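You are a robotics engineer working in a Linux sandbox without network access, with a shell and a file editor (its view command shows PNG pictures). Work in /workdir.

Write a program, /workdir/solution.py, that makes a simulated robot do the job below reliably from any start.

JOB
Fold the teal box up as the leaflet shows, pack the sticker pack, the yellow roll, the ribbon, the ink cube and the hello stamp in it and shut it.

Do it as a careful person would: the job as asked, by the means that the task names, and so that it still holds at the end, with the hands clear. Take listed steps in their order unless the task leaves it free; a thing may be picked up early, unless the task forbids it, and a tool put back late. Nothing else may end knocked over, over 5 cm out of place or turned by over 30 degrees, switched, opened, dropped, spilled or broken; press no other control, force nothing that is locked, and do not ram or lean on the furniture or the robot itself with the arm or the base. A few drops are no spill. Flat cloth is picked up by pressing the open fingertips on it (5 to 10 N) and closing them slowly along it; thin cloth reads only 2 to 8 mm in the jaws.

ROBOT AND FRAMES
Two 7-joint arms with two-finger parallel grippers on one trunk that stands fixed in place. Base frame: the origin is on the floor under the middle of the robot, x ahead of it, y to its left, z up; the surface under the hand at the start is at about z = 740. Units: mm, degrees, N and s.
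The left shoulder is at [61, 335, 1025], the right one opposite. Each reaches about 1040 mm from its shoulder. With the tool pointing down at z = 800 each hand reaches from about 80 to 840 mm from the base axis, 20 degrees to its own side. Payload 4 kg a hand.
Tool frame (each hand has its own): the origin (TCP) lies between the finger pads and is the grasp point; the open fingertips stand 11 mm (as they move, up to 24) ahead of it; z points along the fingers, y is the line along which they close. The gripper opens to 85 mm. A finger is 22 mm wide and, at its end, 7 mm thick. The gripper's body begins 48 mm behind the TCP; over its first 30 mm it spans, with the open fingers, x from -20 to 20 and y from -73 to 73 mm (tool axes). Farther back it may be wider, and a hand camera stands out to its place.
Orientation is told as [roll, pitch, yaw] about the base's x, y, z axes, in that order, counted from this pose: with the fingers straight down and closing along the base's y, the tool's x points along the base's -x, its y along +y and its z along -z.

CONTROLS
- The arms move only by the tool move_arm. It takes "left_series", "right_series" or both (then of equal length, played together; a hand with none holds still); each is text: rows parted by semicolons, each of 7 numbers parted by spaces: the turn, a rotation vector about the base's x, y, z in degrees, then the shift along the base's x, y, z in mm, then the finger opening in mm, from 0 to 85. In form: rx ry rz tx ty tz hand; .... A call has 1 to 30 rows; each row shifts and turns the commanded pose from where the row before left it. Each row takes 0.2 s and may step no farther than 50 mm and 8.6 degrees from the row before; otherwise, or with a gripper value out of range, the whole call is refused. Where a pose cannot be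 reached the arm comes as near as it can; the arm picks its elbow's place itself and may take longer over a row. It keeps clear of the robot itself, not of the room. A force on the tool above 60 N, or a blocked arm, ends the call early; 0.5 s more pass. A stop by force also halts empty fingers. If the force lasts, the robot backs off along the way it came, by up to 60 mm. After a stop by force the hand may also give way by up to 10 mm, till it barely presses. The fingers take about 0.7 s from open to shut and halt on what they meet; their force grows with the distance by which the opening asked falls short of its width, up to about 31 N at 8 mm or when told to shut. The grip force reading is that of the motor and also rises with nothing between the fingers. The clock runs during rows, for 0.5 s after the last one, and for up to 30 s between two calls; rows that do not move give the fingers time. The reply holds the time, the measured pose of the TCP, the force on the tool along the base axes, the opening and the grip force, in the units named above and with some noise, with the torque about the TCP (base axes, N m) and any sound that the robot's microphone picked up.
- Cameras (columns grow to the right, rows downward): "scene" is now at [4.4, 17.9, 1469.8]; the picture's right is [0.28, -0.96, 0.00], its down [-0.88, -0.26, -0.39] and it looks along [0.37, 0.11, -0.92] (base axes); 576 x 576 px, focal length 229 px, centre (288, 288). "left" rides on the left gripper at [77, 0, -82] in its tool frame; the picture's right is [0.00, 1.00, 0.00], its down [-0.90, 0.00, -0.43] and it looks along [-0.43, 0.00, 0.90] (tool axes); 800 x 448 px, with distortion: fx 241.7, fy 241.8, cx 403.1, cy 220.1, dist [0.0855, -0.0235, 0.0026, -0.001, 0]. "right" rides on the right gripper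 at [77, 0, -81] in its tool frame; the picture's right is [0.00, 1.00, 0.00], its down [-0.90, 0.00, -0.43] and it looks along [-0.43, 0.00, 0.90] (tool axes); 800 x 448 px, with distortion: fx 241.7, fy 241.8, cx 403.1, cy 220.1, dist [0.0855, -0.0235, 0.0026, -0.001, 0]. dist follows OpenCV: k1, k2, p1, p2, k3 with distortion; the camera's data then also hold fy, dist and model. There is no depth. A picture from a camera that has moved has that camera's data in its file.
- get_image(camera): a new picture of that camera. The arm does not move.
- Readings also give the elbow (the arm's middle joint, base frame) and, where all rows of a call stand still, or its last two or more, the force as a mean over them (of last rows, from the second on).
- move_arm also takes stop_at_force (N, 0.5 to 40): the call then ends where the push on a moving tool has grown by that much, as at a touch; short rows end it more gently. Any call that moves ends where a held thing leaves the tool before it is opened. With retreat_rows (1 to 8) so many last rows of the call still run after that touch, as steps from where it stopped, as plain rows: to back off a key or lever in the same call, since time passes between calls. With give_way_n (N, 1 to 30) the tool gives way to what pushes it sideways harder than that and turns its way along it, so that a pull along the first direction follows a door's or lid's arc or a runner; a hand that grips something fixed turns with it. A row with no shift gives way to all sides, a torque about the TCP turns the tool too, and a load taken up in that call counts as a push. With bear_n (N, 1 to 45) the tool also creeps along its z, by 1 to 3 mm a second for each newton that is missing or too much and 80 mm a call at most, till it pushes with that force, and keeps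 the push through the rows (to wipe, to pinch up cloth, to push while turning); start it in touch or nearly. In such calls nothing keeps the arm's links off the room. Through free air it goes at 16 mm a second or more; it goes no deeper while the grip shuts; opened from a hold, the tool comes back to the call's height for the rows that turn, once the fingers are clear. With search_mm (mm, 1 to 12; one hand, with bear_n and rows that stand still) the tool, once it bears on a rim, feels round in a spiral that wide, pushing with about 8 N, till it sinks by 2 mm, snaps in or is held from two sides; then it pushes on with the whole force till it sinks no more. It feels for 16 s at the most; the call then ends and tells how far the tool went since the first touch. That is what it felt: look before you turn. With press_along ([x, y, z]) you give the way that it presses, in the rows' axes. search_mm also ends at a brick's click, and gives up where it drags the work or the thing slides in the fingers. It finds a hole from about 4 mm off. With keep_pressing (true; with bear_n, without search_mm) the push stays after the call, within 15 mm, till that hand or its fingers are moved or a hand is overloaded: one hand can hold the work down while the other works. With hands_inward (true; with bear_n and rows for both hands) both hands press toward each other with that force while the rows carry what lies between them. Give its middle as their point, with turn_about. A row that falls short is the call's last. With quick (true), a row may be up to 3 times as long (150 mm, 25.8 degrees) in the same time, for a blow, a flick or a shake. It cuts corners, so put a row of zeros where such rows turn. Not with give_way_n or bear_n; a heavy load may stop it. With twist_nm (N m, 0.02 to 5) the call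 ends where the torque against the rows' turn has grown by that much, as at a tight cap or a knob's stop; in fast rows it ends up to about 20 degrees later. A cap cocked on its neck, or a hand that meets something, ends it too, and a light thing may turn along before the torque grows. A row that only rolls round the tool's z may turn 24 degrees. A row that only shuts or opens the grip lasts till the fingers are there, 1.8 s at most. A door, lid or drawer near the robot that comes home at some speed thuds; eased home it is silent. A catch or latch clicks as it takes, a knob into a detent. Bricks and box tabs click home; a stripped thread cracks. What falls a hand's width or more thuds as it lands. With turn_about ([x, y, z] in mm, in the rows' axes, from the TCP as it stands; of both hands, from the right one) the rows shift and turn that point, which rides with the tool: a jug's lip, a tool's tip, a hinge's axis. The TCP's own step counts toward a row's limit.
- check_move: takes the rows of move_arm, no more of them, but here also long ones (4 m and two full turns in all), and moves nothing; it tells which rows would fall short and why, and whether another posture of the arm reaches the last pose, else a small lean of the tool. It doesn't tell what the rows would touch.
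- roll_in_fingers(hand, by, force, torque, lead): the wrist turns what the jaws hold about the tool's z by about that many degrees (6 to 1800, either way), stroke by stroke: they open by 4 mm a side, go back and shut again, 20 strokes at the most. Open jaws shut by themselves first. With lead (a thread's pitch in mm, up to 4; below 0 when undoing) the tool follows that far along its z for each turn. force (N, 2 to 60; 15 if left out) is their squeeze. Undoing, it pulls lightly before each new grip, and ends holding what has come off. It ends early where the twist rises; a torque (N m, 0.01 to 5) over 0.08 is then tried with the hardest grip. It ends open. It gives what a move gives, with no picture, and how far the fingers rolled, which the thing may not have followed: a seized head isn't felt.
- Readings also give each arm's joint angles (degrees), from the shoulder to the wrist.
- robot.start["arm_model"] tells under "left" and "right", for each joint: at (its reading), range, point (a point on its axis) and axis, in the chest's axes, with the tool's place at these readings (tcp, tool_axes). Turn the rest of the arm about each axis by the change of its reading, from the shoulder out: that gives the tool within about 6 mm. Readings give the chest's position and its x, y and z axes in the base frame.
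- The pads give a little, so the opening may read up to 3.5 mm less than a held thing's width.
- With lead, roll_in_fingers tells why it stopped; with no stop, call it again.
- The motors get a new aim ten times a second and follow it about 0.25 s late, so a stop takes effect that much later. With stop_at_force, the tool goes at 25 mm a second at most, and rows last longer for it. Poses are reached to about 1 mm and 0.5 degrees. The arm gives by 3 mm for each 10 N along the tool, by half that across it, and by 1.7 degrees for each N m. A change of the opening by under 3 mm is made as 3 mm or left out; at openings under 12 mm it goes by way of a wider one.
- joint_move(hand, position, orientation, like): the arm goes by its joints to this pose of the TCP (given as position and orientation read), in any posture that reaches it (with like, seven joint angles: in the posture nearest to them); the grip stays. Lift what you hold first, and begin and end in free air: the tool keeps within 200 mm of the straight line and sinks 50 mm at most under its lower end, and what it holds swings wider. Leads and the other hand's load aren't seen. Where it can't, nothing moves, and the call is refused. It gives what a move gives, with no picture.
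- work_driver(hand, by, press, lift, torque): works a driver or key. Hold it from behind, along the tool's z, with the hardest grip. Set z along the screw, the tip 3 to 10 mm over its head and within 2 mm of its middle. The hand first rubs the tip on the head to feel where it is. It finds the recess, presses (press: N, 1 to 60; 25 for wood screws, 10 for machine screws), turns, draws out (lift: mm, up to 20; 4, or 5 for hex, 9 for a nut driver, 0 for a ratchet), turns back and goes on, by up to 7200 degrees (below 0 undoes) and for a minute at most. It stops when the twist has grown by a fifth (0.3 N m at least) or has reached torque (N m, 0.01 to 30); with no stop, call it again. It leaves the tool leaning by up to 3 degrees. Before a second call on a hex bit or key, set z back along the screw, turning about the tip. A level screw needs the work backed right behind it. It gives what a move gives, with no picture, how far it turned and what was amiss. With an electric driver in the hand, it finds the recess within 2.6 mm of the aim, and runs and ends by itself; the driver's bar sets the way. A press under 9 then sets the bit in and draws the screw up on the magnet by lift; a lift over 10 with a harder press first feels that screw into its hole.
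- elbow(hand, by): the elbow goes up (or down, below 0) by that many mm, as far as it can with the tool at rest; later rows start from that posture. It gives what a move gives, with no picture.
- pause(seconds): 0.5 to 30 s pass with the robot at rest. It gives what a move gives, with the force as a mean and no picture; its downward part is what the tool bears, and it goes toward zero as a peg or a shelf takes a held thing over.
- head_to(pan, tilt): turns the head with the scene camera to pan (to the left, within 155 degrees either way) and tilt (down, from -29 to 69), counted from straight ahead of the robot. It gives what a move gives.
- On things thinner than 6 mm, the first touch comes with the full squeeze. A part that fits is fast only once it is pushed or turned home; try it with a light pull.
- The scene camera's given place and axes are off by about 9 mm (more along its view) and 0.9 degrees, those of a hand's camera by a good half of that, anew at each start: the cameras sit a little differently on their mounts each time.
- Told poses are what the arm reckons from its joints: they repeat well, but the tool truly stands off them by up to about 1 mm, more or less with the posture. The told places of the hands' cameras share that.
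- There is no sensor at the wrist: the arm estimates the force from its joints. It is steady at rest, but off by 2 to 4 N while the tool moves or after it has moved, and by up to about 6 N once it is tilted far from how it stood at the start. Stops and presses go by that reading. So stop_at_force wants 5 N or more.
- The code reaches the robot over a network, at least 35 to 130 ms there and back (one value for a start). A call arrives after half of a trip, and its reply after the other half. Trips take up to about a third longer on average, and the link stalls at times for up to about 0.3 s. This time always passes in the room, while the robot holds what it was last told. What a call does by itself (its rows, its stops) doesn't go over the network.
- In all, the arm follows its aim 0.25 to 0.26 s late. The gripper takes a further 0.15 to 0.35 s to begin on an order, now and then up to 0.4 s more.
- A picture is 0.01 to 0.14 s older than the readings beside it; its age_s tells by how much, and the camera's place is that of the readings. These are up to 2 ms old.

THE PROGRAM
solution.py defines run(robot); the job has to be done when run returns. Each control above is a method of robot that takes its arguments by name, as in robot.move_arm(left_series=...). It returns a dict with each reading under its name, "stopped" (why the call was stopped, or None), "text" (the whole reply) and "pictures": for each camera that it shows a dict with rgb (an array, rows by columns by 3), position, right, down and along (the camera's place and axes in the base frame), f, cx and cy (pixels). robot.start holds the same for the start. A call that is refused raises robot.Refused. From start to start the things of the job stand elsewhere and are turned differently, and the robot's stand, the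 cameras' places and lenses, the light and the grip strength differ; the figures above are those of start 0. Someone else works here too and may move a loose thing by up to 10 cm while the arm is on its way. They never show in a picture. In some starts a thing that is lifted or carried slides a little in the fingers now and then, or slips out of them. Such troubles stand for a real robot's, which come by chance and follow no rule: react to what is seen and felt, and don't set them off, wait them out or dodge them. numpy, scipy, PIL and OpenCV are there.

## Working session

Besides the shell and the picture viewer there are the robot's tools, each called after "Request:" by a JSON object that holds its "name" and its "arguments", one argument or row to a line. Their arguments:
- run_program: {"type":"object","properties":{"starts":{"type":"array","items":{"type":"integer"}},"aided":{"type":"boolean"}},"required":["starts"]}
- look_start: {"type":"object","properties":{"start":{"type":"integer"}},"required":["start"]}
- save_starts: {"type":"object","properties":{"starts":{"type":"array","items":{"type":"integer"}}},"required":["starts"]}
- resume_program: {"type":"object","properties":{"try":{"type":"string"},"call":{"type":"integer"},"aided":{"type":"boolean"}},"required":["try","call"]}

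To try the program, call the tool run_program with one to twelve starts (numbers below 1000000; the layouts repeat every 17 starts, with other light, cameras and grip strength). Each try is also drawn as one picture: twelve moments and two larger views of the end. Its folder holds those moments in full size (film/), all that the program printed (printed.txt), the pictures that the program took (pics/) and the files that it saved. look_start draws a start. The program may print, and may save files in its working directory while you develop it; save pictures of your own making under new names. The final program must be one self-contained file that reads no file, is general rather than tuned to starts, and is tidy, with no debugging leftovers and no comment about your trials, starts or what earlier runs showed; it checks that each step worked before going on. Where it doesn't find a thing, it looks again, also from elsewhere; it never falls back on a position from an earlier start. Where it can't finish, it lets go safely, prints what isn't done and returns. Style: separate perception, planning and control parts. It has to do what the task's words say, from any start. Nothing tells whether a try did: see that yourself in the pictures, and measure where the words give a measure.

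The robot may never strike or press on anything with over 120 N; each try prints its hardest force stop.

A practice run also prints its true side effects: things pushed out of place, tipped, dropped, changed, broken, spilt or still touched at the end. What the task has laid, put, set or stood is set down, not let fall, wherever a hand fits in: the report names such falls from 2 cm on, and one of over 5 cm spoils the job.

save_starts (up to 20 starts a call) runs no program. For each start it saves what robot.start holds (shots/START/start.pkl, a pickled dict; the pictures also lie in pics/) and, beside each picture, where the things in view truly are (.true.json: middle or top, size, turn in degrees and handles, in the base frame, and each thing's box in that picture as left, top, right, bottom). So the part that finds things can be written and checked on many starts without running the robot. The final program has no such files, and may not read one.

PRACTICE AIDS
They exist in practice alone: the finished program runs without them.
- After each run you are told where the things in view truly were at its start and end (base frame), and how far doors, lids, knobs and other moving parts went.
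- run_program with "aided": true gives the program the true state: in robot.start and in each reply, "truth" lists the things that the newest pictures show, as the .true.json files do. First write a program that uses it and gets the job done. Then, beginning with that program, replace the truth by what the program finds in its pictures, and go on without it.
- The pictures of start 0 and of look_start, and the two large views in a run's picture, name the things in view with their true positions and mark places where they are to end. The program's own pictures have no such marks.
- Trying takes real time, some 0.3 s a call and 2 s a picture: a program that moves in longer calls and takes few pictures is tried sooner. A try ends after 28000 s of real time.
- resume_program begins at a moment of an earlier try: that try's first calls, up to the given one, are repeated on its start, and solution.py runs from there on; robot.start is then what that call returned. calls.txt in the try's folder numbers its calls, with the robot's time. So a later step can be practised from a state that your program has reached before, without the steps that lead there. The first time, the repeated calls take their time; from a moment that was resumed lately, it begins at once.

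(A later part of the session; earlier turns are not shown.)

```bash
        """Creases the back wall by tipping the tray up over it, which leaves the lid lying flat."""
        goal = work_place(self.box, self.table, self.things.values(), ROOM_TO_TIP)
        if abs(goal.y - self.box.y) > 14 or abs(goal.x - self.box.x) > 20 or abs(self.box.yaw) > 5:
            self.slide_box(goal, LEFT, tips_at((0, 77.5, 22), (180, 0, 0), 35))

        def act(_):
            tilt = int(self.box.angle('back'))
            self.get_set(LEFT, tray_lifter(tilt, -9), HOLD_BACK_WALL, 105 + 2 * tilt)
            self.arms.settle(LEFT, tray_lifter(tilt, -9), step=25)
            self.arms.go(LEFT, *[tray_lifter(a, 7) for a in (tilt, *range(tilt + 4, 30, 4))], STILL, STILL, step=6)
            self.arms.go(LEFT, *[tray_lifter(a, 6) for a in range(34, 96, 6)], *[STILL] * 20)
            self.arms.go(LEFT, *[tray_lifter(a, 4) for a in range(86, 55, -6)], tray_lifter(52, 0), tray_lifter(50, -30))

        self.box = self.box._replace(on_lid=True)
        self.achieve('creasing the back wall', lambda: self.box.angle('back') > 28, act,
                     [{'back': angle} for angle in np.arange(0, 61, 1.5)])

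    def fold_lid(self):
        self.travel({LEFT: Pose(self.arms.aim(LEFT).position), RIGHT: Pose(vec(0, -300, 0))}, 210)
        self.arms.go(LEFT, above(HOLD_LID.pose, 210))
        for fold in LID_FOLDS:
            self.fold_flat(fold, HOLD_LID)

    def lower_tray(self):
        def act(_):
            tilt = self.box.angle('back')
            self.travel({LEFT: Pose(self.arms.aim(LEFT).position), RIGHT: WATCHING}, 230)
            self.travel({LEFT: on_rim(tilt, 0)}, 230)
            self.measure()
            self.arms.settle(LEFT, on_rim(tilt + 5, 0), step=25)
            self.arms.go(LEFT, *[on_rim(a, 25 * (1 - a / tilt)) for a in np.linspace(tilt, 0, 9)],
                         on_rim(0, 25, 4), STILL, STILL, step=8)
            self.arms.go(LEFT, on_rim(0, 25, -15), step=6)
            self.arms.go(LEFT, above(on_rim(0, 0), 130))
            self.box = self.box._replace(on_lid=False)

        self.achieve('lowering the tray', lambda: not self.box.on_lid, act)

    # ---- shutting --------------------------------------------------------------------

    def shut(self):
        def act(_):
            arms = self.arms
            start, path = lid_path(self.box.angle('back'), self.box.angle('lid'))
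            self.travel({LEFT: on_rim(0, 25), RIGHT: start}, 200)
            self.measure()
            arms.settle(LEFT, on_rim(0, 25, -8), step=25)
            arms.go(LEFT, on_rim(0, 25, 7), step=4)
            arms.settle(RIGHT, start, step=25)
            arms.go(RIGHT, *path, STILL, STILL, step=12)
            arms.go(LEFT, on_rim(0, 25, -8), nudged(on_rim(0, 25, -8), 0, 45, 0), step=12)
            arms.move({RIGHT: [braced_pusher(a) for a in range(55, 71, 3)],
                       LEFT: [nudged(flap_pusher(70, 55), 0, 30, 0)]}, step=12)
            arms.settle(LEFT)
            self.box = self.box.folded({'back': 90, 'lid': 67})
            self.look_at_lid()
            arms.go(LEFT, *[flap_pusher(70, a) for a in range(50, 116, 5)], STILL, STILL, step=6)
            angles = range(72, 83, 2)
            arms.move({RIGHT: [braced_pusher(a) for a in angles] + [STILL] * 2,
                       LEFT: [flap_pusher(a, 185 - a) for a in angles]}, step=3)
            arms.shift(LEFT, 0, 25, 5, step=8)
            arms.shift(LEFT, 0, 70, 60)
            arms.go(RIGHT, *[braced_pusher(a) for a in (84, 86, 88, 90)], braced_pusher(90, -2), *[STILL] * 10, step=3)
            arms.shift(RIGHT, 0, -4, 10, step=4)
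            arms.shift(RIGHT, 0, -4, 25, wait=10, step=4)
            arms.shift(RIGHT, 0, -40, 110, wait=5, step=20)
            self.box = self.box.folded({'back': 88, 'lid': 91, 'flap': 87})

        self.achieve('shutting the lid', lambda: self.box.angle('back') > 80 and self.box.angle('back') + self.box.angle('lid') > 176,
                     act, lid_choices())

    def look_at_lid(self):
        self.measure()

    # ---- the whole -------------------------------------------------------------------

    def steps(self):
        return [('finding the blank', self.survey),
                ('the sides', self.fold_sides),
                ('the ears', self.fold_ears),
                ('the front wall', self.fold_front),
                ('the back wall', self.crease_back),
                ('the wings and the flap', self.fold_lid),
                ('setting the tray down', self.lower_tray),
                *[(f'packing the {name}', lambda name=name: self.pack(name)) for name in SLOTS],
                ('shutting the box', self.shut)]


def run(robot):
    job = Job(robot)
    steps = job.steps()
    for index, (_, step) in enumerate(steps):
        try:
            step()
        except (Failure, Setback) as problem:
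            print(f'Stopped, since {problem}. Not done: ' + ', '.join(name for name, _ in steps[index:]) + '.')
            job.give_up()
            return
    print('The box is folded, packed and shut.')
EOF
```

```text
(no output)
```

```bash
cd /workdir; ls; wc -l src/*.py dev/*.py; cat src/p0_model.py
```

```text
dev
last.sh
mont.py
pics
runs
shots
solution.py
src
start0
   138 src/p0_model.py
   511 src/p1_perception.py
   461 src/p2_planning.py
   493 src/p3_control.py
    21 dev/base0.py
    88 dev/base1.py
   133 dev/base2.py
    27 dev/e1.py
    19 dev/e10.py
     5 dev/e11.py
    17 dev/e12.py
    24 dev/e13.py
     6 dev/e14.py
    24 dev/e15.py
    16 dev/e16.py
    22 dev/e17.py
    20 dev/e2.py
    19 dev/e3.py
    23 dev/e4.py
    26 dev/e5.py
    19 dev/e6.py
    28 dev/e7.py
    13 dev/e8.py
    10 dev/e9.py
    97 dev/geo.py
   119 dev/job.py
    28 dev/lib.py
   140 dev/steps.py
    23 dev/tools.py
  2570 total
"""Folds the teal mailer box, packs five things in it and shuts it.

Lengths are in mm, angles in degrees, forces in N.  The box frame has its origin on the table
under the middle of the box's base; v points to the front wall, u to the far side and z up.
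"""
import math
import re
from collections import namedtuple

import cv2
import numpy as np
from scipy.spatial.transform import Rotation

LEFT, RIGHT = 'left', 'right'
HANDS = (LEFT, RIGHT)
TABLE_TOP = 740.0


class Setback(Exception):
    """A try at a step went wrong; the step may be tried again."""


class Failure(Exception):
    """A step cannot be done."""


def vec(*values):
    return np.array(values, float)


def sind(angle):
    return math.sin(math.radians(angle))


def cosd(angle):
    return math.cos(math.radians(angle))


def wrap(angle, period=360):
    return (angle + period / 2) % period - period / 2


def rotation(vector):
    """The matrix of a rotation vector in degrees."""
    return cv2.Rodrigues(np.radians(np.asarray(vector, float)))[0]


def about_z(angle):
    return rotation((0, 0, angle))


def other(hand):
    return LEFT if hand == RIGHT else RIGHT


# ======================================================================================
# The box
# ======================================================================================

CARD = 3.0
Panel = namedtuple('Panel', 'parent point axis outline')


def _panels():
    """Each panel of the flat blank: its hinge on its parent and its convex outline."""
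    def span(half, v0, v1):
        return [(-half, v0), (half, v0), (half, v1), (-half, v1)]

    panels = {
        'base': Panel(None, None, None, span(86, -81, 81)),
        'front': Panel('base', (0, 81), (1, 0, 0), span(87.2, 81, 126.5)),
        'rim': Panel('front', (0, 126.5), (1, 0, 0), span(83, 126.5, 133.5)),
        'inner': Panel('rim', (0, 133.5), (1, 0, 0), [(-82.8, 133.5), (82.8, 133.5), (80, 176), (-80, 176)]),
        'back': Panel('base', (0, -81), (-1, 0, 0), span(86, -126, -81)),
        'lid': Panel('back', (0, -126), (-1, 0, 0), span(81, -277, -126)),
        'flap': Panel('lid', (0, -277), (-1, 0, 0), [(-65.4, -315.4), (65.4, -315.4), (77.8, -277), (-77.8, -277)]),
    }
    for side, s in (('far', 1), ('near', -1)):
        def mirrored(*outline):
            return [(s * u, v) for u, v in outline][::s]

        panels[side + ' side'] = Panel('base', (86 * s, 0), (0, -s, 0), mirrored(
            (86, -79), (130.9, -79), (130.9, 77.5), (86, 77.5)))
        panels[side + ' front ear'] = Panel(side + ' side', (0, 77.5), (1, 0, 0), mirrored(
            (89, 77.5), (128.5, 77.5), (128.5, 117.2), (118.6, 136.9), (89, 136.9)))
        panels[side + ' back ear'] = Panel(side + ' side', (0, -79), (-1, 0, 0), mirrored(
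            (89.4, -130.3), (118.8, -130.3), (129.2, -110.3), (129.2, -79), (89.4, -79)))
        panels[side + ' wing'] = Panel('lid', (81 * s, 0), (0, -s, 0), mirrored(
            (81, -273), (118.6, -257.7), (118.6, -173.3), (107.5, -152), (93.8, -136.8), (81, -132)))
        panels[side + ' tab'] = Panel('inner', (0, 176), (1, 0, 0), mirrored(
            (30, 176), (63, 176), (63, 179), (30, 179)))
    return panels


PANELS = _panels()


class Box(namedtuple('Box', 'x y yaw angles on_lid', defaults=({}, False))):
    """Where the box is on the table and how far each crease is folded.

    With `on_lid`, the back wall and the lid lie on the table and the tray is tipped up instead.
    """

    @property
    def origin(self):
        return vec(self.x, self.y, TABLE_TOP)

    def moved(self, x, y, yaw):
        return self._replace(x=x, y=y, yaw=yaw)

    def folded(self, angles):
        return self._replace(angles={**self.angles, **angles})

    def angle(self, name):
        return self.angles.get(name, 0.0)

    def to_base(self, points):
        return np.asarray(points, float) @ about_z(self.yaw).T + self.origin

    def from_base(self, points):
        return (np.asarray(points, float) - self.origin) @ about_z(self.yaw)

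    def distance_to(self, box):
        """How far the box's front and back ends lie from those of another place, at most."""
        ends = [(0, 150, 0), (0, -200, 0)]
        return np.linalg.norm(self.to_base(ends) - box.to_base(ends), axis=1).max()

    def frames(self):
        """For each panel, the turn and the shift that take it from the flat blank to its place."""
        def hinged(frame, panel, angle):
            fold, point = rotation(vec(*panel.axis) * angle), vec(*panel.point, CARD / 2)
            return frame[0] @ fold, frame[0] @ (point - fold @ point) + frame[1]

        frames = {'base': hinged((about_z(self.yaw), self.origin), PANELS['back'], -self.angle('back') * self.on_lid)}
        for name, panel in PANELS.items():
            if panel.parent:
                frames[name] = hinged(frames[panel.parent], panel, self.angle(name))
        return np.array([f[0] for f in frames.values()]), np.array([f[1] for f in frames.values()])
```

```bash
cd /workdir; cat src/p1_perception.py
```

```text
# ======================================================================================
# Perception
# ======================================================================================

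class View:
    """A picture with its camera.  `mount` corrects the told camera: turn, shift, edge bleed."""

    def __init__(self, camera, picture, mount=None):
        self.camera = camera
        self.rgb = np.asarray(picture['rgb'], np.float32)
        self.told_position = vec(*picture['position'])
        axes = np.array([picture['right'], picture['down'], picture['along']], float).T
        self.told_axes = Rotation.from_matrix(axes).as_matrix()
        self.focal = vec(picture['f'], picture.get('fy') or picture['f'])
        self.centre = vec(picture['cx'], picture['cy'])
        dist = picture.get('dist')
        self.dist = np.zeros(5) if dist is None else vec(*dist)
        self.set_mount(np.zeros(7) if mount is None else mount)

    def set_mount(self, mount):
        self.axes = self.told_axes @ rotation(mount[:3])
        self.position = self.told_position + self.told_axes @ mount[3:6]
        self.bleed = mount[6]

    def project(self, points):
        """Pixels of points; those out of the lens's field land far outside the picture."""
        local = (np.asarray(points, float) - self.position) @ self.axes
        depth = np.maximum(local[..., 2], 1e-3)
        x, y = local[..., 0] / depth, local[..., 1] / depth
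        r2 = np.minimum(x * x + y * y, 3.6)
        k1, k2, p1, p2, k3 = self.dist
        radial = 1 + r2 * (k1 + r2 * (k2 + r2 * k3))
        bent = np.stack([x * radial + 2 * p1 * x * y + p2 * (r2 + 2 * x * x),
                         y * radial + 2 * p2 * x * y + p1 * (r2 + 2 * y * y)], -1)
        return np.where(r2[..., None] < 3.6, self.centre + self.focal * bent, -1e4)

    def rays(self, pixels):
        matrix = np.array([[self.focal[0], 0, self.centre[0]], [0, self.focal[1], self.centre[1]], [0, 0, 1]])
        flat = cv2.undistortPoints(np.asarray(pixels, float).reshape(-1, 1, 2), matrix, self.dist)[:, 0]
        return np.c_[flat, np.ones(len(flat))] @ self.axes.T

    def on_plane(self, pixels, z):
        rays = self.rays(pixels)
        return self.position + rays * ((z - self.position[2]) / np.minimum(rays[:, 2], -1e-3))[:, None]

    def shows(self, pixels, margin=2):
        size = vec(*self.rgb.shape[1::-1])
        return ((pixels >= margin) & (pixels <= size - 1 - margin)).all(-1)

    def colours(self, pixels):
        pixels = np.asarray(pixels, np.float32)
        grid = pixels.reshape(-1, pixels.shape[-2], 2)
        found = cv2.remap(self.rgb, grid[..., 0], grid[..., 1], cv2.INTER_LINEAR)
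        return found.reshape(*pixels.shape[:-1], 3)


class Plan:
    """A view redrawn on a level plane, its rows along the base's x and its columns along y."""

    def __init__(self, view, corner, size, z, step):
        self.view, self.corner, self.z, self.step = view, vec(*corner), z, step
        self.x, self.y = np.meshgrid(*(c + np.arange(0.0, s, step) for c, s in zip(corner, size)), indexing='ij')
        self.rgb = view.colours(view.project(np.stack([self.x, self.y, np.full_like(self.x, z)], -1)))

    def place(self, cells):
        """The x and y of OpenCV points (column, row)."""
        return self.corner + self.step * np.asarray(cells, float)[..., ::-1]

    def flatten(self, points):
        """The x and y at which the plan shows these points."""
        eye = self.view.position
        return (eye + (points - eye) * ((self.z - eye[2]) / np.minimum(points[:, 2] - eye[2], -20))[:, None])[:, :2]

    def shadow_of(self, points):
        """The cells that the convex body with these corners covers."""
        cells = np.round(8 * (self.flatten(points) - self.corner)[:, ::-1] / self.step).astype(np.int32)
        return cv2.fillConvexPoly(np.zeros(self.x.shape, np.uint8), cv2.convexHull(cells), 1, shift=3) > 0

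    def disc(self, diameter):
        cells = 2 * int(diameter / self.step / 2) + 1
        return cv2.getStructuringElement(cv2.MORPH_ELLIPSE, (cells, cells))

    def morph(self, mask, operation, diameter):
        return cv2.morphologyEx(mask.astype(np.uint8), operation, self.disc(diameter)) > 0

    def against_table(self, sample):
        """The colours divided by that of the bare table nearby, which fills most of `sample`."""
        table = np.median(self.rgb[sample], 0) + 1
        for blur in (90, 35):
            bare = is_table((self.rgb + 1) / table, 1.3).astype(np.float32)[..., None] * sample[..., None]
            size = (max(8, self.rgb.shape[1] // 4), max(8, self.rgb.shape[0] // 4))
            sums = cv2.resize(np.dstack([(self.rgb + 1) * bare + 1e-3 * table, bare + 1e-3]).astype(np.float32),
                              size, interpolation=cv2.INTER_AREA)
            sums = cv2.resize(cv2.GaussianBlur(sums, (0, 0), blur / self.step / 4), self.rgb.shape[1::-1])
            table = sums[..., :3] / sums[..., 3:]
        return cv2.GaussianBlur(((self.rgb + 1) / table).astype(np.float32), (0, 0), 0.7)


def is_teal(rgb):
    r, g, b = np.moveaxis(rgb, -1, 0)
    return (g - r > 0.14 * (g + r) + 3) & (b > 0.62 * g) & (b < 1.3 * g)


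def is_black(rgb):
    return rgb.max(-1) < 48


def is_table(ratio, brightest=1.2):
    """For colours relative to the table's: grey, from its own brightness down to a shadow's."""
    grey = ratio.max(-1) < 1.14 * ratio.min(-1)
    return grey & (ratio.mean(-1) > 0.6) & (ratio.mean(-1) < brightest)


def _outline_samples(step=4.0):
    """Points along each panel's outline: panel, place, outward direction, whether it is cut."""
    rows = []
    for index, (name, panel) in enumerate(PANELS.items()):
        corners = np.array(panel.outline, float)
        for a, b in zip(corners, np.roll(corners, -1, 0)):
            length = np.linalg.norm(b - a)
            along = (b - a) / length
            out = vec(along[1], -along[0])
            for s in np.arange(3, length - 2, step):
                beyond = a + s * along + 0.5 * out
                cut = not any(cv2.pointPolygonTest(np.float32(p.outline), tuple(beyond), False) >= 0
                              for p in PANELS.values())
                rows.append((index, *(a + s * along), *out, cut))
    rows = np.array(rows)
    flat = np.zeros((len(rows), 1))
    return rows[:, 0].astype(int), np.c_[rows[:, 1:3], flat], np.c_[rows[:, 3:5], flat], rows[:, 5] > 0


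EDGE_PANEL, EDGE_PLACE, EDGE_OUT, EDGE_CUT = _outline_samples()


def placed(frames, panels, points):
    """Points of the flat blank at their places on the folded box."""
    return np.einsum('nij,nj->ni', frames[0][panels], points) + frames[1][panels]


def first_hits(frames, eye, points):
    """For the rays from eye through points: the share of the way at which they first meet card."""
    nearest = np.full(len(points), np.inf)
    for panel, turn, shift in zip(PANELS.values(), *frames):
        start, rays = (eye - shift) @ turn, (points - eye) @ turn
        corners = np.array(panel.outline, float)
        sides = np.roll(corners, -1, 0) - corners
        for face in (0, CARD):
            share = (face - start[2]) / np.where(np.abs(rays[:, 2]) < 1e-9, 1e-9, rays[:, 2])
            offset = (start[:2] + rays[:, :2] * share[:, None])[:, None] - corners
            inside = (sides[:, 0] * offset[..., 1] - sides[:, 1] * offset[..., 0] >= 0).all(1)
            nearest = np.where(inside & (share > 0), np.minimum(nearest, share), nearest)
    return nearest


Edges = namedtuple('Edges', 'view panels places pixels normals')


def expected_edges(view, box):
    """The places where the view should show a teal face end at a cut or against the room."""
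    frames = box.frames()
    turns = frames[0][EDGE_PANEL]
    sight = view.position - placed(frames, EDGE_PANEL, EDGE_PLACE + vec(0, 0, CARD / 2))
    distance = np.linalg.norm(sight, axis=1)
    sight = np.einsum('nij,ni->nj', turns, sight) / distance[:, None]
    places = EDGE_PLACE + np.outer(sight[:, 2] > 0, vec(0, 0, CARD))
    points = placed(frames, EDGE_PANEL, places)
    pixels = view.project(points)
    along = np.cross(vec(0, 0, 1), EDGE_OUT)
    tangents = view.project(placed(frames, EDGE_PANEL, places + along)) - pixels
    cut_width = CARD * (sight * EDGE_OUT).sum(1) * EDGE_CUT * view.focal[0] / distance
    across = np.outer(np.sign(sight[:, 2]) * (cut_width > 0), vec(0, 0, -1))
    outward = view.project(placed(frames, EDGE_PANEL, places + EDGE_OUT + across)) - pixels
    normals = tangents[:, ::-1] * vec(1, -1) / np.maximum(np.linalg.norm(tangents, axis=1), 1e-9)[:, None]
    normals *= np.sign((normals * outward).sum(1))[:, None]
    keep = view.shows(pixels, 5) & ((np.abs(sight[:, 2]) > 0.12) | (cut_width > 1.5))
    keep &= (1 - first_hits(frames, view.position, points)) * distance < 2
    index = np.flatnonzero(keep)
    if len(index):
        beside = view.position + view.rays(pixels[index] + 3 * normals[index])
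        open_air = np.isinf(first_hits(frames, view.position, beside))
        index = index[open_air | (cut_width[index] > 1.5)]
    return Edges(view, EDGE_PANEL[index], places[index], pixels[index], normals[index])


def seen_edges(edges, reach):
    """The edges moved, by up to `reach` pixels, to where teal does end in the picture."""
    if not len(edges.pixels):
        return edges
    offsets = np.arange(-reach - 7, reach + 7.1, 0.5)
    pixels = edges.pixels[:, None] + offsets[:, None] * edges.normals[:, None]
    rgb = edges.view.colours(pixels)
    level = cv2.GaussianBlur(rgb[..., 1] - rgb[..., 0], (5, 1), 1.0)

    def shifted(values, by):
        return np.roll(values, -by, 1)

    drop = shifted(level, -2) - shifted(level, 2)
    teal, black = is_teal(rgb), is_black(rgb)
    good = (drop >= shifted(drop, -1)) & (drop > shifted(drop, 1)) & (np.abs(offsets) <= reach)
    good &= shifted(teal, -4) & shifted(teal, -7) & edges.view.shows(pixels, 4)
    good &= np.minimum(shifted(level, 3), shifted(level, 5)) < 0.35 * shifted(level, -5)
    good &= (drop > 0.35 * shifted(level, -5)) & ~(shifted(black, 8) & shifted(black, 13))
    best = np.where(good, np.abs(offsets), np.inf).argmin(1)
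    rows = np.flatnonzero(good.any(1))
    before, peak, after = (drop[rows, best[rows] + k] for k in (-1, 0, 1))
    offset = offsets[best[rows]] + 0.25 * (after - before) / np.maximum(2 * peak - before - after, 1e-6)
    return Edges(edges.view, edges.panels[rows], edges.places[rows],
                 edges.pixels[rows] + offset[:, None] * edges.normals[rows], edges.normals[rows])


def edge_misses(found, box):
    frames = box.frames()
    return np.concatenate([((e.view.project(placed(frames, e.panels, e.places)) - e.pixels) * e.normals).sum(1)
                           + e.view.bleed for e in found])


def robust_step(misses, values, start, spreads, scale):
    """One Gauss-Newton step on misses(values), held near `start` by the spreads."""
    now = misses(values)
    slopes = np.array([(misses(values + 0.02 * unit) - now) / 0.02 for unit in np.eye(len(values))]).T
    weights = 1 / (1 + (now / scale) ** 2) ** 2 / (2 * scale) ** 2
    normal = slopes.T @ (slopes * weights[:, None]) + np.diag(spreads ** -2.0)
    return values - np.linalg.solve(normal, slopes.T @ (weights * now) + (values - start) / spreads ** 2)


def fit_edges(views, build, spreads, reaches, unsure=()):
    """The values, about zero, for which the box build(values) best matches the views' edges.

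    The edges of the panels named in `unsure` are left out.
    """
    values = start = np.zeros(len(spreads))
    sure = np.array([name not in unsure for name in PANELS])
    for reach in reaches:
        box, found = build(values), []
        for view in views:
            edges = expected_edges(view, box)
            found.append(seen_edges(Edges(view, *(part[sure[edges.panels]] for part in edges[1:])), reach))
        for _ in range(2):
            values = robust_step(lambda v: edge_misses(found, build(v)), values, start,
                                 vec(*spreads), max(0.6, reach / 3))
    return values


def calibrate(views, box):
    """The place of the flat blank and the mounts of the views' cameras, fitted together."""
    cameras = sorted({view.camera for view in views})

    def mounts(values):
        return {camera: values[3 + 7 * i:10 + 7 * i] for i, camera in enumerate(cameras)}

    def build(values):
        for view in views:
            view.set_mount(mounts(values)[view.camera])
        return box.moved(*(vec(*box[:3]) + values[:3]))

    spreads = [20, 20, 4]
    for camera in cameras:
        spreads += [0.8, 0.8, 0.8, 6, 6, 9, 0.2] if camera == 'scene' else [0.6, 0.6, 0.6, 4, 4, 6, 0.3]
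    values = fit_edges(views, build, spreads, (36, 26, 18, 12, 8, 5, 3, 2, 2))
    return build(values), mounts(values)


def edge_counts(views, box):
    """How many of the box's edge points the views show in place, and how many they should."""
    found = expected = 0
    for view in views:
        edges = expected_edges(view, box)
        if len(edges.pixels):
            found += len(seen_edges(edges, 2).pixels)
            expected += (~is_black(view.colours(edges.pixels - 2 * edges.normals))).sum()
    return found, expected


def agreement(views, box):
    found, expected = edge_counts(views, box)
    return found / (expected + 15)


def refine_box(views, box, reaches, unsure=()):
    names = [name for name, angle in box.angles.items() if abs(angle) > 2 and name not in unsure]

    def build(values):
        angles = {name: box.angle(name) + change for name, change in zip(names, values[3:])}
        return box.moved(*(vec(*box[:3]) + values[:3])).folded(angles)

    return build(fit_edges(views, build, [4, 4, 1.5] + [3] * len(names), reaches, unsure))


def measure_box(views, box, choices=()):
    """The box as the views show it; `choices` lists angles that the last step may have left."""
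    unsure = set()
    for name, panel in PANELS.items():
        if panel.parent in unsure or any(name in angles for angles in choices):
            unsure.add(name)
    if box.on_lid and 'back' in unsure:
        unsure = set(PANELS) - {'lid', 'flap', 'far wing', 'near wing'}

    def support(candidate):
        found, expected = edge_counts(views, candidate)
        return found - 0.25 * expected

    box = refine_box(views, box, (12, 7, 4), unsure)
    box = max([box.folded(angles) for angles in choices] or [box], key=support)
    return refine_box(views, box, (4, 3, 2))


def panel_corners(box):
    """The corners of each panel, in the base frame."""
    return [np.c_[panel.outline, np.full(len(panel.outline), CARD)] @ turn.T + shift
            for panel, turn, shift in zip(PANELS.values(), *box.frames())]


def box_shadow(plan, box):
    return np.any([plan.shadow_of(corners) for corners in panel_corners(box)], 0)


def search_box(view, box, yaws):
    """The box, folded as it is, where its shape best covers the teal in the view, or None."""
    plan = Plan(view, (-200, -1200), (1400, 2100), TABLE_TOP + CARD, 5)
    teal = is_teal(plan.rgb).astype(np.float32)
    best, found = 0.5, None
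    for yaw in yaws:
        stencil = Plan(view, (box.x - 380, box.y - 380), (760, 760), plan.z, plan.step)
        inside = box_shadow(stencil, box.moved(box.x, box.y, yaw))
        weights = (2.0 * inside - stencil.morph(inside, cv2.MORPH_DILATE, 50)) / inside.sum()
        _, score, _, cell = cv2.minMaxLoc(cv2.matchTemplate(teal, weights.astype(np.float32), cv2.TM_CCORR))
        if score > best:
            best, found = score, box.moved(*(plan.place(cell) + 380), yaw)
    return found


Table = namedtuple('Table', 'near right leaflets')
LEAFLET_WIDTH, LEAFLET_HEIGHT, LEAFLET_SLOPE = 420, 265, 0.36


def find_table(view, box):
    """The table's near edge (x), its right end (y) and the foot lines of the leaflets on it."""
    plan = Plan(view, (60, -1000), (900, 1700), TABLE_TOP, 2.5)
    card = plan.morph(box_shadow(plan, box), cv2.MORPH_DILATE, 10)
    ratio = plan.against_table((np.abs(plan.x - box.x - 30) < 120) & ~card)
    bare = plan.morph(is_table(ratio, 1.3) & (ratio.mean(-1) > 0.7), cv2.MORPH_OPEN, 10)

    def end_of(places, start, known, axis):
        share = (bare & known).sum(axis) / np.maximum(known.sum(axis), 1)
        gone = places[(places < start) & (share < 0.4)]
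        return gone.max() + plan.step / 2 if len(gone) else places[0]

    near = end_of(plan.x[:, 0], box.x, ~card & (np.abs(plan.y - box.y - 100) < 400), 1)
    right = end_of(plan.y[0], box.y - 290, ~card & (np.abs(plan.x - near - 180) < 160), 0)
    return Table(near, right, find_leaflets(plan, (plan.x > near + 150) & (plan.y > right + 20), ratio))


def find_leaflets(plan, region, ratio):
    """Long straight lines behind which the grey table turns to pale card."""
    def behind(values, by):
        return np.roll(values, -round(by / plan.step), 0)

    light = cv2.GaussianBlur(np.log(plan.rgb.mean(-1) + 1), (0, 0), 1.0)
    rise = behind(light, 2.5) - behind(light, -2.5)
    step = region & (rise >= behind(rise, 2.5)) & (rise > behind(rise, -2.5)) & (rise > 0.04)
    step &= np.maximum(behind(light, 5), behind(light, 15)) > np.maximum(behind(light, -12), behind(light, -22)) + 0.07
    step &= behind(ratio.max(-1) < 1.2 * ratio.min(-1), -15) & behind(ratio.max(-1) < 1.5 * ratio.min(-1), 5)
    points = np.c_[plan.x[step], plan.y[step]]
    feet = []
    while len(points):
        best = points[:0]
        for slant in np.arange(-25, 25.1, 0.5):
            depth = points @ vec(cosd(slant), sind(slant))
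            counts, bins = np.histogram(depth, np.arange(0, 1300, 2.0))
            counts = np.convolve(counts, np.ones(3), 'same')
            line = points[np.abs(depth - bins[counts.argmax()] - 1) < 4]
            line = line[line[:, 1].argsort()]
            ends = np.searchsorted(line[:, 1], line[:, 1] + LEAFLET_WIDTH + 10)
            first = (ends - np.arange(len(line))).argmax()
            best = max(best, line[first:ends[first]], key=len)
        if len(best) * plan.step < 110:
            break
        slope = np.polyfit(best[:, 1], best[:, 0], 1)
        feet.append([vec(np.polyval(slope, y), y) for y in best[[0, -1], 1]])
        hidden = (points[:, 0] > np.polyval(slope, points[:, 1]) - 10) \
            & (np.abs(points[:, 1] - best[[0, -1], 1].mean()) < np.ptp(best[:, 1]) / 2 + 30)
        points = points[~hidden]
    return feet


Kind = namedtuple('Kind', 'length width height round vivid')
KINDS = {
    'ribbon': Kind(42, 42, 18, True, True),
    'ink cube': Kind(33, 33, 19, False, True),
    'yellow roll': Kind(47, 47, 22, True, True),
    'sticker pack': Kind(70, 50, 16, False, False),
    'hello stamp': Kind(50, 30, 20, False, False),
}


class Thing(namedtuple('Thing', 'name x y z yaw')):
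    """One of the things to pack; z is the height of its underside, yaw that of its length."""

    @property
    def kind(self):
        return KINDS[self.name]

    def outline(self):
        if self.kind.round:
            turns = np.linspace(0, 2 * np.pi, 32, endpoint=False)
            unit = np.c_[np.cos(turns), np.sin(turns)]
        else:
            unit = np.array([(1, 1), (-1, 1), (-1, -1), (1, -1)])
        return unit * vec(*self.kind[:2]) / 2 @ about_z(self.yaw)[:2, :2].T + vec(self.x, self.y)

    def corners(self):
        return np.array([(*p, self.z + h) for p in self.outline() for h in (0, self.kind.height)])


def colour_masks(ratio):
    """For each thing, the cells that have its colour."""
    r, g, b = np.moveaxis(ratio, -1, 0)
    lit = ratio.max(-1) > 0.3
    return {
        'ribbon': lit & (g > 1.3 * r) & (b < 0.72 * g),
        'ink cube': lit & (b > 1.2 * g) & (r > 0.98 * g) & (b > 1.08 * r),
        'yellow roll': lit & (b < 0.55 * g) & (g > 0.72 * r) & (g < 1.2 * r),
        'sticker pack': (r > 1.05) & (r > 0.96 * g) & (r < 1.5 * g) & (b > 0.92 * g),
        'hello stamp': lit & (b > 0.42 * g) & (b < 0.9 * g) & (r > 0.98 * g) & (r < 1.6 * g),
    }


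def leaflet_corners(foot):
    back = vec(LEAFLET_SLOPE * LEAFLET_HEIGHT, 0, LEAFLET_HEIGHT)
    return np.array([vec(*end, TABLE_TOP) + offset for end in foot for offset in (0, back, vec(200, 0, 0))])


def patches(plan, mask, least, most):
    """The connected parts of a mask, filled to their hulls, with an area in the range (mm2)."""
    for contour in cv2.findContours(mask.astype(np.uint8), cv2.RETR_EXTERNAL, cv2.CHAIN_APPROX_NONE)[0]:
        hull = cv2.convexHull(contour)
        if least < cv2.contourArea(hull) * plan.step ** 2 < most:
            yield cv2.fillConvexPoly(np.zeros(mask.shape, np.uint8), hull, 1) > 0


def find_things(view, table, around=None):
    """The things to pack that the view shows, on the whole table or in a square `around` a place."""
    if around is None:
        plan = Plan(view, (table.near, table.right), (650, 1400), TABLE_TOP + 18, 2.5)
    else:
        plan = Plan(view, vec(*around) - 190, (380, 380), TABLE_TOP + 18, 2.5 if view.camera == 'scene' else 1.25)
    top = (plan.x > table.near + 4) & (plan.y > table.right + 6) & (plan.rgb.max(-1) > 0)
    for foot in table.leaflets:
        top &= ~plan.morph(plan.shadow_of(leaflet_corners(foot)), cv2.MORPH_DILATE, 16)
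    card = is_teal(plan.rgb)
    sample = top & ~card & ~is_black(plan.rgb) & (plan.x < table.near + 420)
    if sample.mean() < 0.02:
        return {}
    ratio = plan.against_table(sample)
    colours = colour_masks(ratio)
    grey = (ratio.max(-1) < 1.14 * ratio.min(-1)) & (ratio.mean(-1) < 1.2) & (plan.rgb.min(-1) < 243)
    cool = (ratio[..., 0] < 0.93 * ratio[..., 1]) & (ratio[..., 2] > 0.8 * ratio[..., 1])
    dark = top & ~card & (ratio.max(-1) < 0.5) & (view.camera == 'scene')
    matter = top & ~grey & ~cool & (ratio.max(-1) > 0.3) | top & colours['ribbon']
    things = {}
    for name, kind in KINDS.items():
        area, found = kind.length * kind.width, []
        seeds = plan.morph(matter & colours[name] if kind.vivid else matter, cv2.MORPH_CLOSE, 2 * plan.step)
        seeds = plan.morph(seeds, cv2.MORPH_OPEN, 2 * plan.step)
        for patch in patches(plan, seeds, 0.35 * area, 2.6 * area):
            if colours[name][patch].mean() < 0.1:
                continue
            body = patch | matter & plan.morph(patch, cv2.MORPH_DILATE, 4 * plan.step * kind.vivid)
            cost, thing = fit_silhouette(plan, Thing(name, plan.x[patch].mean(), plan.y[patch].mean(), TABLE_TOP, 0), body)
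            crowding = dark[plan.morph(patch, cv2.MORPH_DILATE, 40) & ~patch].mean()
            if cost < 1.2 + 0.6 * plan.step:
                found.append((cost + 20 * crowding, thing))
        if found and min(found)[0] < 6:
            things[name] = min(found)[1]
            matter &= ~plan.morph(plan.shadow_of(things[name].corners()), cv2.MORPH_DILATE, 4 * plan.step)
    return things


def fit_silhouette(plan, guess, mask):
    """The thing placed so that its outline in the plan best matches the mask's, and the misfit."""
    ways = np.array([(cosd(a), sind(a)) for a in range(0, 360, 6)])
    seen = (np.c_[plan.x[mask], plan.y[mask]] @ ways.T).max(0) + plan.step / 2
    slopes = np.c_[ways, np.ones(len(ways))]
    fits = []
    for yaw in [0] if guess.kind.round else np.arange(-90, 90, 1.5):
        misses = seen - (plan.flatten(guess._replace(yaw=yaw).corners()) @ ways.T).max(0)
        weights = np.ones(len(ways))
        for _ in range(4):
            shift = np.linalg.lstsq(slopes * weights[:, None], misses * weights, rcond=None)[0]
            left = np.abs(misses - slopes @ shift)
            weights = 1 / np.sqrt(1 + (left / plan.step) ** 2)
        cost = np.minimum(left, 4 * plan.step).mean() + 0.6 * max(0, abs(shift[2]) - plan.step)
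        fits.append((cost, guess._replace(x=guess.x + shift[0], y=guess.y + shift[1], yaw=yaw)))
    return min(fits)


def find_clutter(view, box, table, things):
    """Whatever else is on the table, as points with a guess of its height."""
    plan = Plan(view, (table.near + 12, table.right + 12), (480, 1300), TABLE_TOP, 5)
    known = [leaflet_corners(foot) for foot in table.leaflets] + [thing.corners() for thing in things]
    known = np.any([box_shadow(plan, box)] + [plan.shadow_of(corners) for corners in known], 0)
    free = ~plan.morph(known, cv2.MORPH_DILATE, 20)
    clutter = plan.morph(free & ~is_table(plan.against_table(free), 1.5), cv2.MORPH_OPEN, 10)
    points = [np.zeros((0, 3))]
    for patch in patches(plan, clutter, 300, 25000):
        height = 32 if patch.sum() * plan.step ** 2 < 2500 else 130
        points.append(np.c_[plan.x[patch], plan.y[patch], np.full(patch.sum(), TABLE_TOP + height)][::3])
    return np.vstack(points)
```

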